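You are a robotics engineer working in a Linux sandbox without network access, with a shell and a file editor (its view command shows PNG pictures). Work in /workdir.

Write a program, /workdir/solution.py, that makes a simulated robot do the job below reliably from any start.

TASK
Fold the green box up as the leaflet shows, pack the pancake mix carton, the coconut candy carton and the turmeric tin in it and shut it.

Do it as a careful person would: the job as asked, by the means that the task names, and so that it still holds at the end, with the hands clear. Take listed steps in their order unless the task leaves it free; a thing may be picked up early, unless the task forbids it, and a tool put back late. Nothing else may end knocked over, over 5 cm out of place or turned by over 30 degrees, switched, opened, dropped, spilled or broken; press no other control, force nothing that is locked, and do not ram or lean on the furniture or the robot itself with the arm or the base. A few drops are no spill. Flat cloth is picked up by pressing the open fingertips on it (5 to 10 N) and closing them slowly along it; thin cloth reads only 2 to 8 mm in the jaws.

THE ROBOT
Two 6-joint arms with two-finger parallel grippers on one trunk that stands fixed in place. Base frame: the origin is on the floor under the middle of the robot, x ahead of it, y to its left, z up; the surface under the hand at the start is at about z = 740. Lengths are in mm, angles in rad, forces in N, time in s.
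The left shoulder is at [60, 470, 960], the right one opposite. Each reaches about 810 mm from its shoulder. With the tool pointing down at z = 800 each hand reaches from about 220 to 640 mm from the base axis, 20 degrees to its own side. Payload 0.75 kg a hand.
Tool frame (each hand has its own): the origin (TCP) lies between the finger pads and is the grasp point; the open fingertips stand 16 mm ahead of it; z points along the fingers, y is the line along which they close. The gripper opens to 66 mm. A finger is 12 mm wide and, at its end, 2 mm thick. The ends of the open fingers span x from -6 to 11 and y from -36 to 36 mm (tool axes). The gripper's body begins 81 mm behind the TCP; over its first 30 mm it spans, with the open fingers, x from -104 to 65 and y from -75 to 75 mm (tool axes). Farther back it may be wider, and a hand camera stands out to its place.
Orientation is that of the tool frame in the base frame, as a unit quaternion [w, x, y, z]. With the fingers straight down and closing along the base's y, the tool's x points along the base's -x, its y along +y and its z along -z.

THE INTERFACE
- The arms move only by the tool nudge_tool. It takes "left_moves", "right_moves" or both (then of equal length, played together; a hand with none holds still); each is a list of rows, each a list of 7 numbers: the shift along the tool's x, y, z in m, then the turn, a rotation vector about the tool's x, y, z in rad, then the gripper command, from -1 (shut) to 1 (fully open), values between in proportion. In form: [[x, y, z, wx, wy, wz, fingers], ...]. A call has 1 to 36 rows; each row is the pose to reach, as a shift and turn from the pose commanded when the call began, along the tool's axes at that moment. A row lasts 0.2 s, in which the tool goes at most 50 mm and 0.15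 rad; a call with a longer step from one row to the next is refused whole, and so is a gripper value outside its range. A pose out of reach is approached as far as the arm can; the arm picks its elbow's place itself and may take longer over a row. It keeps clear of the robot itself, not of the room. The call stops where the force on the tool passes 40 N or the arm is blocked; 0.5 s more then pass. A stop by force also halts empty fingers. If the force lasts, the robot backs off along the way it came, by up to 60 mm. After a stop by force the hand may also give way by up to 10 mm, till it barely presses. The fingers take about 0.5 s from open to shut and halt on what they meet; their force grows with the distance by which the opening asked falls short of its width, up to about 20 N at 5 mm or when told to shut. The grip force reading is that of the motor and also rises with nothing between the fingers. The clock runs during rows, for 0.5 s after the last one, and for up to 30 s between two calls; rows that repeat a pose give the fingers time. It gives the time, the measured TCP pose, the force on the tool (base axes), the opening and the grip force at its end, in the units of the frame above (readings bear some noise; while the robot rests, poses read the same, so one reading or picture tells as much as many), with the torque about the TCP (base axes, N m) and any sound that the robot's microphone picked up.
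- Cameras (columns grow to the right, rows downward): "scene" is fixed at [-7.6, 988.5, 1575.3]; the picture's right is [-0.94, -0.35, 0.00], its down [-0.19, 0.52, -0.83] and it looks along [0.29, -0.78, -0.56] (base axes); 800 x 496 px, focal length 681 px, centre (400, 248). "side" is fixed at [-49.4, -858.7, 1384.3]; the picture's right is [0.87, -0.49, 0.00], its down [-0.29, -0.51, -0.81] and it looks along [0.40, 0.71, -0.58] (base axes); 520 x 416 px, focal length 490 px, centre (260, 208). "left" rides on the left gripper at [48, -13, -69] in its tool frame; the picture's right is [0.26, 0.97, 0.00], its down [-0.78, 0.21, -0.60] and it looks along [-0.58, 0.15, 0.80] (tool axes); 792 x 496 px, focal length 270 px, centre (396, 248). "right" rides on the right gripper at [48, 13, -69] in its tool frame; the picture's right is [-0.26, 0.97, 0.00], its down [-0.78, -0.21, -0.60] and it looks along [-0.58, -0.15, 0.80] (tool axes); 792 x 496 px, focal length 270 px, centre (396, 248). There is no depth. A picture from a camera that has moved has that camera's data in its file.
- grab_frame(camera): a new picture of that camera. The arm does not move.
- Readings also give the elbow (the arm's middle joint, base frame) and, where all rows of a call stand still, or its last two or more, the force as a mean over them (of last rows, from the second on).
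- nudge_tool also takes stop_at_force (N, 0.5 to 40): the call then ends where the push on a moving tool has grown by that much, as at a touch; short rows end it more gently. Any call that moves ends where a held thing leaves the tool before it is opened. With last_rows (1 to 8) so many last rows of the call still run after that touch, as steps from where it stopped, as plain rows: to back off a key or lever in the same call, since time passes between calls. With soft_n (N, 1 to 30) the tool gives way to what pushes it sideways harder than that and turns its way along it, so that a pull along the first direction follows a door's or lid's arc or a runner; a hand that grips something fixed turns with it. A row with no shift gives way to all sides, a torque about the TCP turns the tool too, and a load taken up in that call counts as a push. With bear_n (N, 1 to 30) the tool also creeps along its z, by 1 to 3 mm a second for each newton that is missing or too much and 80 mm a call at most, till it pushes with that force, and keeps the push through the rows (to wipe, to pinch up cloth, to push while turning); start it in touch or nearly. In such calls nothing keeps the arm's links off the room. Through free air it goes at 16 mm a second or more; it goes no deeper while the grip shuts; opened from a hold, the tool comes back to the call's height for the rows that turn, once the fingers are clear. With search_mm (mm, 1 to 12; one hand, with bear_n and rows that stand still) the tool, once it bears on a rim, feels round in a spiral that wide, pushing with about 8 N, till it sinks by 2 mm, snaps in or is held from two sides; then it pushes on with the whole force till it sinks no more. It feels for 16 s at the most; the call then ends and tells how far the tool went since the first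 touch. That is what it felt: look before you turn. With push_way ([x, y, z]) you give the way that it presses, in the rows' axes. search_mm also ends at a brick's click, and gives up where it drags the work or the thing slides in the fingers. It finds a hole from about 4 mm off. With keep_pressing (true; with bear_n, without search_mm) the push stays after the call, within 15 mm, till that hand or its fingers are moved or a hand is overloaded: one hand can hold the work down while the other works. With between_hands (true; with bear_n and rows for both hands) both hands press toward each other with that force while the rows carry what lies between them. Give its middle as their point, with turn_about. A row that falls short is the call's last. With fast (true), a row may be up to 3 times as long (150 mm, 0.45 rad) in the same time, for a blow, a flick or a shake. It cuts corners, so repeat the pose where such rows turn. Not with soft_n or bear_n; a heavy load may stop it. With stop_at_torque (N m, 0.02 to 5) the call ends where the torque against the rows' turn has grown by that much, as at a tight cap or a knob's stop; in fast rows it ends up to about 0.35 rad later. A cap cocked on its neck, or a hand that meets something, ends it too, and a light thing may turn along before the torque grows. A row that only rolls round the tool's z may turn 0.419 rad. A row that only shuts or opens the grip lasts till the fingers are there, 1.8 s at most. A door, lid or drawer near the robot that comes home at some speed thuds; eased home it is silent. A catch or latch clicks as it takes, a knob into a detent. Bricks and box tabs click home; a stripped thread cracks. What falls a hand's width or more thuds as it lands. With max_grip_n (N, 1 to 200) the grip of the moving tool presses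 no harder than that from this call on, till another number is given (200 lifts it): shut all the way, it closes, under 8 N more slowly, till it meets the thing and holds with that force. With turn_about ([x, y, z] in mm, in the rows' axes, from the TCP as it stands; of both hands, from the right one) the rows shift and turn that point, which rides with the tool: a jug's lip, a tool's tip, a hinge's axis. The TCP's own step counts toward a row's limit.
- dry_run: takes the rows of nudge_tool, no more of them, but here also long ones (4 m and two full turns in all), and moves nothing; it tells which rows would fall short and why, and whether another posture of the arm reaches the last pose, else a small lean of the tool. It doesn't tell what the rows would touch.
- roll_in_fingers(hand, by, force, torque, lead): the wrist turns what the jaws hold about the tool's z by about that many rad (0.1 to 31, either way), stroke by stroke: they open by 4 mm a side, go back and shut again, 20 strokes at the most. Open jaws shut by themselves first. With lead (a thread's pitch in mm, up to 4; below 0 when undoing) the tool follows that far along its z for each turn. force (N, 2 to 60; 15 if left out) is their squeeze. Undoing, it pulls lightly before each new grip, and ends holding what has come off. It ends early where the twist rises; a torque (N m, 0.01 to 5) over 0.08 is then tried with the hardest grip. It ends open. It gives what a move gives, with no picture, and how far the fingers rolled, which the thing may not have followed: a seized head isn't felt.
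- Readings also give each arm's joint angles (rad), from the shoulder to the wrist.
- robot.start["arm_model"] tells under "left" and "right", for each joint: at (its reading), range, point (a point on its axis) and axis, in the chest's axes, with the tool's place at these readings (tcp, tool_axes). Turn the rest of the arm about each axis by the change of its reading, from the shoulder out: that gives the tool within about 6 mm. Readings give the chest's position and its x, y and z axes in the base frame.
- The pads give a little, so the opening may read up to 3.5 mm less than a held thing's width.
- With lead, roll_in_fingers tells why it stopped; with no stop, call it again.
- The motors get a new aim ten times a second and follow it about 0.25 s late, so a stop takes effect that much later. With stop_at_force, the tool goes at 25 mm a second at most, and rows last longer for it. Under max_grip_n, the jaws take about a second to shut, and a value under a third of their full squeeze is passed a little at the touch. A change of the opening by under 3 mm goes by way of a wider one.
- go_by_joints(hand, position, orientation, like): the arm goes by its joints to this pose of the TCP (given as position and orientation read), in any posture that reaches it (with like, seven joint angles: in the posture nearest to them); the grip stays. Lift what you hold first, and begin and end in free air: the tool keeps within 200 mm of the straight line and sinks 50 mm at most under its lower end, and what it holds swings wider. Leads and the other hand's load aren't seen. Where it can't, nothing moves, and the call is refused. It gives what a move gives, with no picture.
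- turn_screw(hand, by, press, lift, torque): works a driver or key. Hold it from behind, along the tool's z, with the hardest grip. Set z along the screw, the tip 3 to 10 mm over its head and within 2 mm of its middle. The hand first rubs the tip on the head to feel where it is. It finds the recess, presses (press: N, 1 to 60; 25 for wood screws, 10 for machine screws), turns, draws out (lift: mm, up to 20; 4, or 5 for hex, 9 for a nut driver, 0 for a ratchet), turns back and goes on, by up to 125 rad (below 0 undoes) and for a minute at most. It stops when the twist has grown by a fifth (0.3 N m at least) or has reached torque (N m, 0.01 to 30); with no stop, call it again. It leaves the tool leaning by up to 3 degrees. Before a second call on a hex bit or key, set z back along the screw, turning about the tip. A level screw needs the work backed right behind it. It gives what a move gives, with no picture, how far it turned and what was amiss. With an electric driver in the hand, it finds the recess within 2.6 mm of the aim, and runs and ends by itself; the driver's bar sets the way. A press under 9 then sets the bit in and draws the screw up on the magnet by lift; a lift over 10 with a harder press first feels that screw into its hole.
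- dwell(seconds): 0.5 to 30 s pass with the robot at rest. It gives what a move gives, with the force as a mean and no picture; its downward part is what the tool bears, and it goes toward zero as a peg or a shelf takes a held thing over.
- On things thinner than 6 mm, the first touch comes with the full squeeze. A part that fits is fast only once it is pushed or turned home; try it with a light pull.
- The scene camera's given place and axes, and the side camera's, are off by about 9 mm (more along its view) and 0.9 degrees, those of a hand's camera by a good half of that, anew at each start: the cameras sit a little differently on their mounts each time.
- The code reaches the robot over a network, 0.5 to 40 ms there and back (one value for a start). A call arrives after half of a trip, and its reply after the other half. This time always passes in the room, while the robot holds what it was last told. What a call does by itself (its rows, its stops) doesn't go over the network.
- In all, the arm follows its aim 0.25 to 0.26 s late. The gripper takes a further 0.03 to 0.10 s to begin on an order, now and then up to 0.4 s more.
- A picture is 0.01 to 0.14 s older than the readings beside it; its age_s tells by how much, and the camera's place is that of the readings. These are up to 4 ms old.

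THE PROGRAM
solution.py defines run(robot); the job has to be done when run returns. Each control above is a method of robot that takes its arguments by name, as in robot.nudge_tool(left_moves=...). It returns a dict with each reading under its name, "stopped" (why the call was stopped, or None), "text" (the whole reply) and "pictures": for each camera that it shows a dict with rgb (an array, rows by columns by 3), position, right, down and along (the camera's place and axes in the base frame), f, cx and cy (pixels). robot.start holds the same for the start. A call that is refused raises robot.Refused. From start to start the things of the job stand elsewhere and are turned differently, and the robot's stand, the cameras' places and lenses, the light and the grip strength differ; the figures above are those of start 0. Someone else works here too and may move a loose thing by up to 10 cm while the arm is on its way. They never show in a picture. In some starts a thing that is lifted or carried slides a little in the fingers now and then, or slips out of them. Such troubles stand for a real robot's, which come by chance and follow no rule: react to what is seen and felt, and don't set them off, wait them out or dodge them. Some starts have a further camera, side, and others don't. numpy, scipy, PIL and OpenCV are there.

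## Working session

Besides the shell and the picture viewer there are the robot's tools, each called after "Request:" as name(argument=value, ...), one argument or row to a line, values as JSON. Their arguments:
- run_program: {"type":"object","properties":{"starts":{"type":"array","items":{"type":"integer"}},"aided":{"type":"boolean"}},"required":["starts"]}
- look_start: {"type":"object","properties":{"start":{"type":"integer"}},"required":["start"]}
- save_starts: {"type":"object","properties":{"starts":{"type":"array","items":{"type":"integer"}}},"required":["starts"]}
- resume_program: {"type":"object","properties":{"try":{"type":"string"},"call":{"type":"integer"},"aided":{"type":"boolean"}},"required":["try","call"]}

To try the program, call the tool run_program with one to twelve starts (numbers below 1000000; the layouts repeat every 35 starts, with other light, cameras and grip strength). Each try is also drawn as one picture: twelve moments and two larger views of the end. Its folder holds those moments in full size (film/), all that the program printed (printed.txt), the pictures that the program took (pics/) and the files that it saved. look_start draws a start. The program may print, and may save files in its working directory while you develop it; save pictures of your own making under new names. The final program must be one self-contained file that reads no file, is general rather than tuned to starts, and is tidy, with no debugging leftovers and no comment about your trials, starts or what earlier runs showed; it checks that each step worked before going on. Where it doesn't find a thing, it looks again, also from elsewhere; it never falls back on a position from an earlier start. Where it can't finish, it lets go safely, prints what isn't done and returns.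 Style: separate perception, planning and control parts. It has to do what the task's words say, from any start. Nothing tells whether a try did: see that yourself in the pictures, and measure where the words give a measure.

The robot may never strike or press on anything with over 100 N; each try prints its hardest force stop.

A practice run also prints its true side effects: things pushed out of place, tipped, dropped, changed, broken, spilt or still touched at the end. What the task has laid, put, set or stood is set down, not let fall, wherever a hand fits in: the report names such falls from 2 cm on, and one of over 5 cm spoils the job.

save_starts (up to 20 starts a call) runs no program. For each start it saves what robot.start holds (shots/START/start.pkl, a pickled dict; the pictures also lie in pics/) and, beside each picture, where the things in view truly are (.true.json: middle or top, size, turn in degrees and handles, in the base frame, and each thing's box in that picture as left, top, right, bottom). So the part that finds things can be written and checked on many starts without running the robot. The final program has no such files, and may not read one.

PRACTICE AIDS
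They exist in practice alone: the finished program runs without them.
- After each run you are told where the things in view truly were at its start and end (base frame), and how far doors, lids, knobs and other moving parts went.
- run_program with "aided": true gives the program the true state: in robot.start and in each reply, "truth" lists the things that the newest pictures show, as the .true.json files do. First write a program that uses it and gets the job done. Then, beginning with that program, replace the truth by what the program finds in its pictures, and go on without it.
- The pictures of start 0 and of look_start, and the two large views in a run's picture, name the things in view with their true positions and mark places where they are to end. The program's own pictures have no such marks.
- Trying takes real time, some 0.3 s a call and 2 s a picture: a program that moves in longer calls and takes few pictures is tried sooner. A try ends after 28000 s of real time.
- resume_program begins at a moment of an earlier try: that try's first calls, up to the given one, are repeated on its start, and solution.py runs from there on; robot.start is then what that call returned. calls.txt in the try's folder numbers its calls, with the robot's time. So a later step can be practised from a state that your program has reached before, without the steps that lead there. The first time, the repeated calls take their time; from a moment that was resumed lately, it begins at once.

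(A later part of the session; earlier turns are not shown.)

```bash
cd /workdir; wc -l src/*.py dev/*.py; cat dev/e28.py; cat dev/common_dev.py
```

```text
   294 src/a_model.py
   305 src/b_perception.py
   576 src/c_planning.py
   223 src/d_control.py
   530 src/e_job.py
   134 dev/common_dev.py
    14 dev/e1.py
     7 dev/e10.py
    29 dev/e11.py
    30 dev/e12.py
     4 dev/e13.py
     8 dev/e14.py
     9 dev/e15.py
    12 dev/e16.py
    24 dev/e17.py
    16 dev/e18.py
    11 dev/e19.py
    28 dev/e2.py
    12 dev/e20.py
    10 dev/e21.py
    41 dev/e22.py
    48 dev/e23.py
    22 dev/e24.py
    68 dev/e25.py
    13 dev/e26.py
    10 dev/e27.py
    10 dev/e28.py
    23 dev/e3.py
    28 dev/e4.py
    29 dev/e5.py
    45 dev/e6.py
    22 dev/e7.py
    75 dev/e8.py
    69 dev/e9.py
    10 dev/lib0.py
  2789 total
def run(robot):
    J=job(robot); state(J)
    M=os.environ.get('MOCK')
    rep=Job.report
    Job.report=lambda s,t,*a:rep(s,t,*a) if t in('held','raised','up') else None
    J.crease_lid(); state(J)
    for n,a in (('far wing',164),('near wing',164),('flap',104)):
        J.box=J.box.folded({'lid':0,'back':0})
        J.fold_over(n,a,5 if a>130 else 2); state(J)
        if M: J.box=J.box.folded({n:rad(.6*(a-10))})

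import pickle, os
def frame(z, x):
    z=unit(z); x=unit(np.array(x,float)-z*(np.array(x)@z))
    return np.array([x,np.cross(z,x),z]).T
def tips(p,R,lat=0.0):
    return pose(np.asarray(p,float)-R@np.array([5.0,lat,16.0]),R)
DOWN=frame([0,0,-1],[-1,0,0])
def truth_box(reply):
    T={t['name']:t for t in reply['truth']}; b=T['green box']
    return on_table(*b['centre'][:2],rad(b['yaw']))
def angles(reply):
    return {t['name'][10:]:t['now'] for t in reply.get('truth',[]) if 'now' in t and abs(t['now'])>.5}
def dev_calibrate(H,box):
    views=[]
    c=box.place[:3,3]
    for h,sg in (('left',1),('right',-1)):
        H.move({other(h):[pose([300,-sg*400,980],DOWN)]},step=40)
        for (dx,dy,z,tx,ty,yaw) in [(-30,120,900,0,-.3,0),(-60,60,830,.3,-.5,1.2),(-10,130,820,-.1,-.2,-1.2),(-100,20,850,.5,-.6,0),(0,170,810,.3,0,0.3),(-70,80,880,-.1,-.6,-.7),(-40,100,810,.5,-.7,.8)]:
            R=frame([tx,ty*sg,-1],[-np.cos(yaw),np.sin(yaw)*sg,0])
            T=pose([c[0]+dx,c[1]+(dy if sg>0 else -dy-130),z],R)
            if H[h].calibration.joints(T) is None: print('skip'); continue
            H.move({h:[T,T]},step=40); views.append(H.look(h))
            print(h,'err',np.round(H[h].pose[:3,3]-T[:3,3],1))
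    H.move({'right':[pose([300,-400,980],DOWN)]},step=40)
    box,n,doubt=fit_box(views,box,shift=10,reaches=(30,20,12,8,5,3,3),calibrations=[H[h].calibration for h in HANDS])
    print('box',np.round(box.place[:2,3],1),np.degrees(yaw_of(box.place)),n,doubt)
    for h in HANDS: v=H[h].calibration.values; print(h,np.round(np.degrees(v[:12]),2),np.round(v[12:15],1),np.round(np.degrees(v[15:]),2))
    return box,views
def save_state(H,box,name):
    pickle.dump((H.hand,box),open('/workdir/tmp/state_%s.pkl'%name,'wb')) if False else None
    pickle.dump(dict(hands={h:{k:v for k,v in vars(H[h]).items() if k not in('arm','calibration')}|dict(values=H[h].calibration.values) for h in HANDS},place=box.place,angles=box.angles),open('/workdir/tmp/state_%s.pkl'%name,'wb'))
def load_state(robot,name):
    s0=pickle.load(open('/workdir/shots/0/start.pkl','rb'))
    st=robot.start
    class R0: start=s0
    H=Hands(R0); H.robot=robot
    d=pickle.load(open('/workdir/tmp/state_%s.pkl'%name,'rb'))
    for h in HANDS:
        v=dict(d['hands'][h]); H[h].calibration.values=v.pop('values'); vars(H[h]).update(v)
    return H,Box(d['place'],d['angles'])

def show(H,tag,cam='scene'):
    r=H.robot.grab_frame(camera=cam)
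    T={t['name']:t for t in r.get('truth',[])}
    b=T.get('green box',{})
    print(tag,b.get('centre'),b.get('yaw'),b.get('tilt'),angles(r),'| F',H['left'].force,H['right'].force)
def tip_of(H,h,box):
    return np.round(apply(inverse(box.place)@H[h].pose,[5,0,16]),1)
def bt(box,p,z,x,lat=0.0):
    "tip pose given in box frame"
    return box.place@tips(p,frame(z,x),lat)
def stiffness(H):
    "regress joint torque on lag"
    rows=[]
    for h,told,q,F,M,way in H.log:
        a=H[h].arm; _,_,axes,T=a.links(q)
        rows.append((told-q, -(a.levers(q,T[:3,3])@F/1000+axes@M), a.weight_torques(q)))
    d,t,g=map(np.array,zip(*rows))
    K=[]
    for j in range(6):
        A=np.c_[d[:,j],g[:,j]]; c=np.linalg.lstsq(A,t[:,j],rcond=None)[0]; K.append(c[0])
        print('joint',j,np.round(c,2),'rms',np.round(np.std(t[:,j]-A@c),3),'of',np.round(np.std(t[:,j]),3))
    return np.array(K)
def _key(r): return '/workdir/tmp/st/%.2f_%.1f_%.1f.pkl'%(r['t'],r['left_position'][0],r['right_position'][1])
_send=Hands.send
def _saving_send(self,*a,**k):
    return _save(self,_send(self,*a,**k))
def _save(self,r):
    if os.environ.get('MOCK'): return r
    pickle.dump({h:{k:v for k,v in vars(self[h]).items() if k not in('arm','calibration')}|dict(values=self[h].calibration.values) for h in HANDS}|dict(reply={k:v for k,v in r.items() if k!='pictures'}),open(_key(r),'wb'))
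    return r
Hands.send=_saving_send
def resume(robot,fallback='cal12'):
    H,box=load_state(robot,fallback)
    import glob
    num=lambda f:np.array(os.path.basename(f)[:-4].split('_'),float)
    fs=[f for f in glob.glob('/workdir/tmp/st/*.pkl') if np.all(abs(num(f)-num(_key(robot.start)))<(3,4,4))]
    ds=[pickle.load(open(f,'rb')) for f in sorted(fs,key=os.path.getmtime,reverse=True)]
    far=lambda d:sum(np.abs(np.array(d['reply'][h+'_position'])-robot.start[h+'_position']).max()+.2*abs(d['reply'][h+'_grip_width']-robot.start[h+'_grip_width']) for h in HANDS)+abs(d['reply']['t']-robot.start['t'])
    if not ds: raise SystemExit('RESYNC!! '+_key(robot.start))
    d=min(ds,key=far); print('resumed at',_key(robot.start)[16:],'off %.2f'%far(d))
    for h in HANDS:
        v=dict(d[h]); H[h].calibration.values=v.pop('values'); vars(H[h]).update(v)
    H.reply=robot.start
    return H,None
TN={'near side':'right side','far side':'left side','near wing':'right lid wing','far wing':'left lid wing','flap':'lid flap','inner':'inner wall','top':'wall top','front':'front wall','back':'back wall','lid':'lid',
 'near front ear':'right front ear','far front ear':'left front ear','near back ear':'right back ear','far back ear':'left back ear'}
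_known={}
GAUGE=[np.eye(4)]
def true_box(H,look=False):
    r=H.robot.grab_frame(camera='scene') if look else H.reply
    for t in r.get('truth',[]): _known[t['name']]=t
    b=_known['green box']
    return Box(GAUGE[0]@on_table(*b['centre'][:2],rad(b['yaw'])),{n:rad(_known['green box '+t]['now']) for n,t in TN.items() if 'green box '+t in _known})
_count=[0]
def dev_keep(self,tag,views,extra=None):
    if os.environ.get('MOCK'): return
    _count[0]+=1
    pickle.dump(dict(views=[dict(rgb=cv2.imencode('.jpg',v.rgb[:,:,::-1],[1,97,cv2.IMWRITE_JPEG_SAMPLING_FACTOR,cv2.IMWRITE_JPEG_SAMPLING_FACTOR_444])[1],bgr=1,f=v.f,c=v.centre+.5,given=v.given,q=v.q,slack=v.slack,hand=None if v.calibration is None else ('left' if v.calibration.arm.side>0 else 'right'),values=None if v.calibration is None else v.calibration.values) for v in views],extra=extra),open('k%03d_%s.pkl'%(_count[0],tag),'wb'))
Job.keep=dev_keep
def dev_locate(self,*a,**k):
    if os.environ.get('MOCK'): return
    H=self.hands; views=[]
    for c in (*HANDS,'scene'):
        r=H.robot.grab_frame(camera=c); p=r['pictures'][c]
        views.append(View(p,H[c].calibration,H[c].q) if c in HANDS else View(p))
        if c=='scene': views[-1].slack=self.mounts[c]
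        for t in r.get('truth',[]): _known[t['name']]=t
    before=self.box; self.box=true_box(H)
    self.keep('loc',views,dict(place=self.box.place,angles=self.box.angles,before=(before.place,before.angles),t=H.reply['t'],widths=[H[h].width for h in HANDS]))
Job.locate=dev_locate
_survey=Job.survey
def dev_survey(self):
    _known.update({t['name']:t for t in self.hands.robot.start.get('truth',[])})
    _survey(self)
    if 'truth' in self.hands.robot.start:
        GAUGE[0]=self.box.place@inverse(true_box(self.hands).place)
    pickle.dump(dict({k:v for k,v in vars(self).items() if k not in('hands','arms','box')},gauge=GAUGE[0]),open('job.pkl','wb'))
Job.survey=dev_survey
def dev_report(self,t,h,S):
    H=self.hands; hand=H[h]; b=true_box(H); a=b.angles[S.name]; S2=S.on(b); p=S2.place(hand.pose,1,hand.width)
    sh=apply(inverse(S.frame)@S2.frame,[0,0,0])
    print(t,'tip',np.round(p,1),'r,u %.1f %.1f'%(p@(np.cos(a),np.sin(a)),p@(-np.sin(a),np.cos(a))),'F',np.round(S.across(hand.force)),'ang %.1f'%np.degrees(a),np.round(sh[:2]))
Job.report=dev_report
def job(robot,folder=None):
    H,box=resume(robot)
    J=Job.__new__(Job); J.hands=H; J.arms={h:H[h].arm for h in HANDS}
    vars(J).update(dict(leaflet=None,table_edge=200,packed=[],pins={},places={},mounts={'scene':np.zeros(6)},cameras=['scene']))
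    if folder: vars(J).update(pickle.load(open('/workdir/runs/%s/job.pkl'%folder,'rb'))); GAUGE[0]=J.gauge
    J.box=true_box(H,True); J.locate(); return J
def state(J): print('STATE t%.0f'%J.hands.reply['t'],np.round(J.box.place[:2,3]),round(np.degrees(yaw_of(J.box.place))),{''.join(w[0] for w in n.split()) if ' ' in n else n:round(np.degrees(a)) for n,a in J.box.angles.items() if abs(a)>.03})

def short(b,least=.03): return ' '.join('%s=%.0f'%(''.join(w[0] for w in n.split()) if ' ' in n else n,np.degrees(a)) for n,a in b.angles.items() if abs(a)>least)
```

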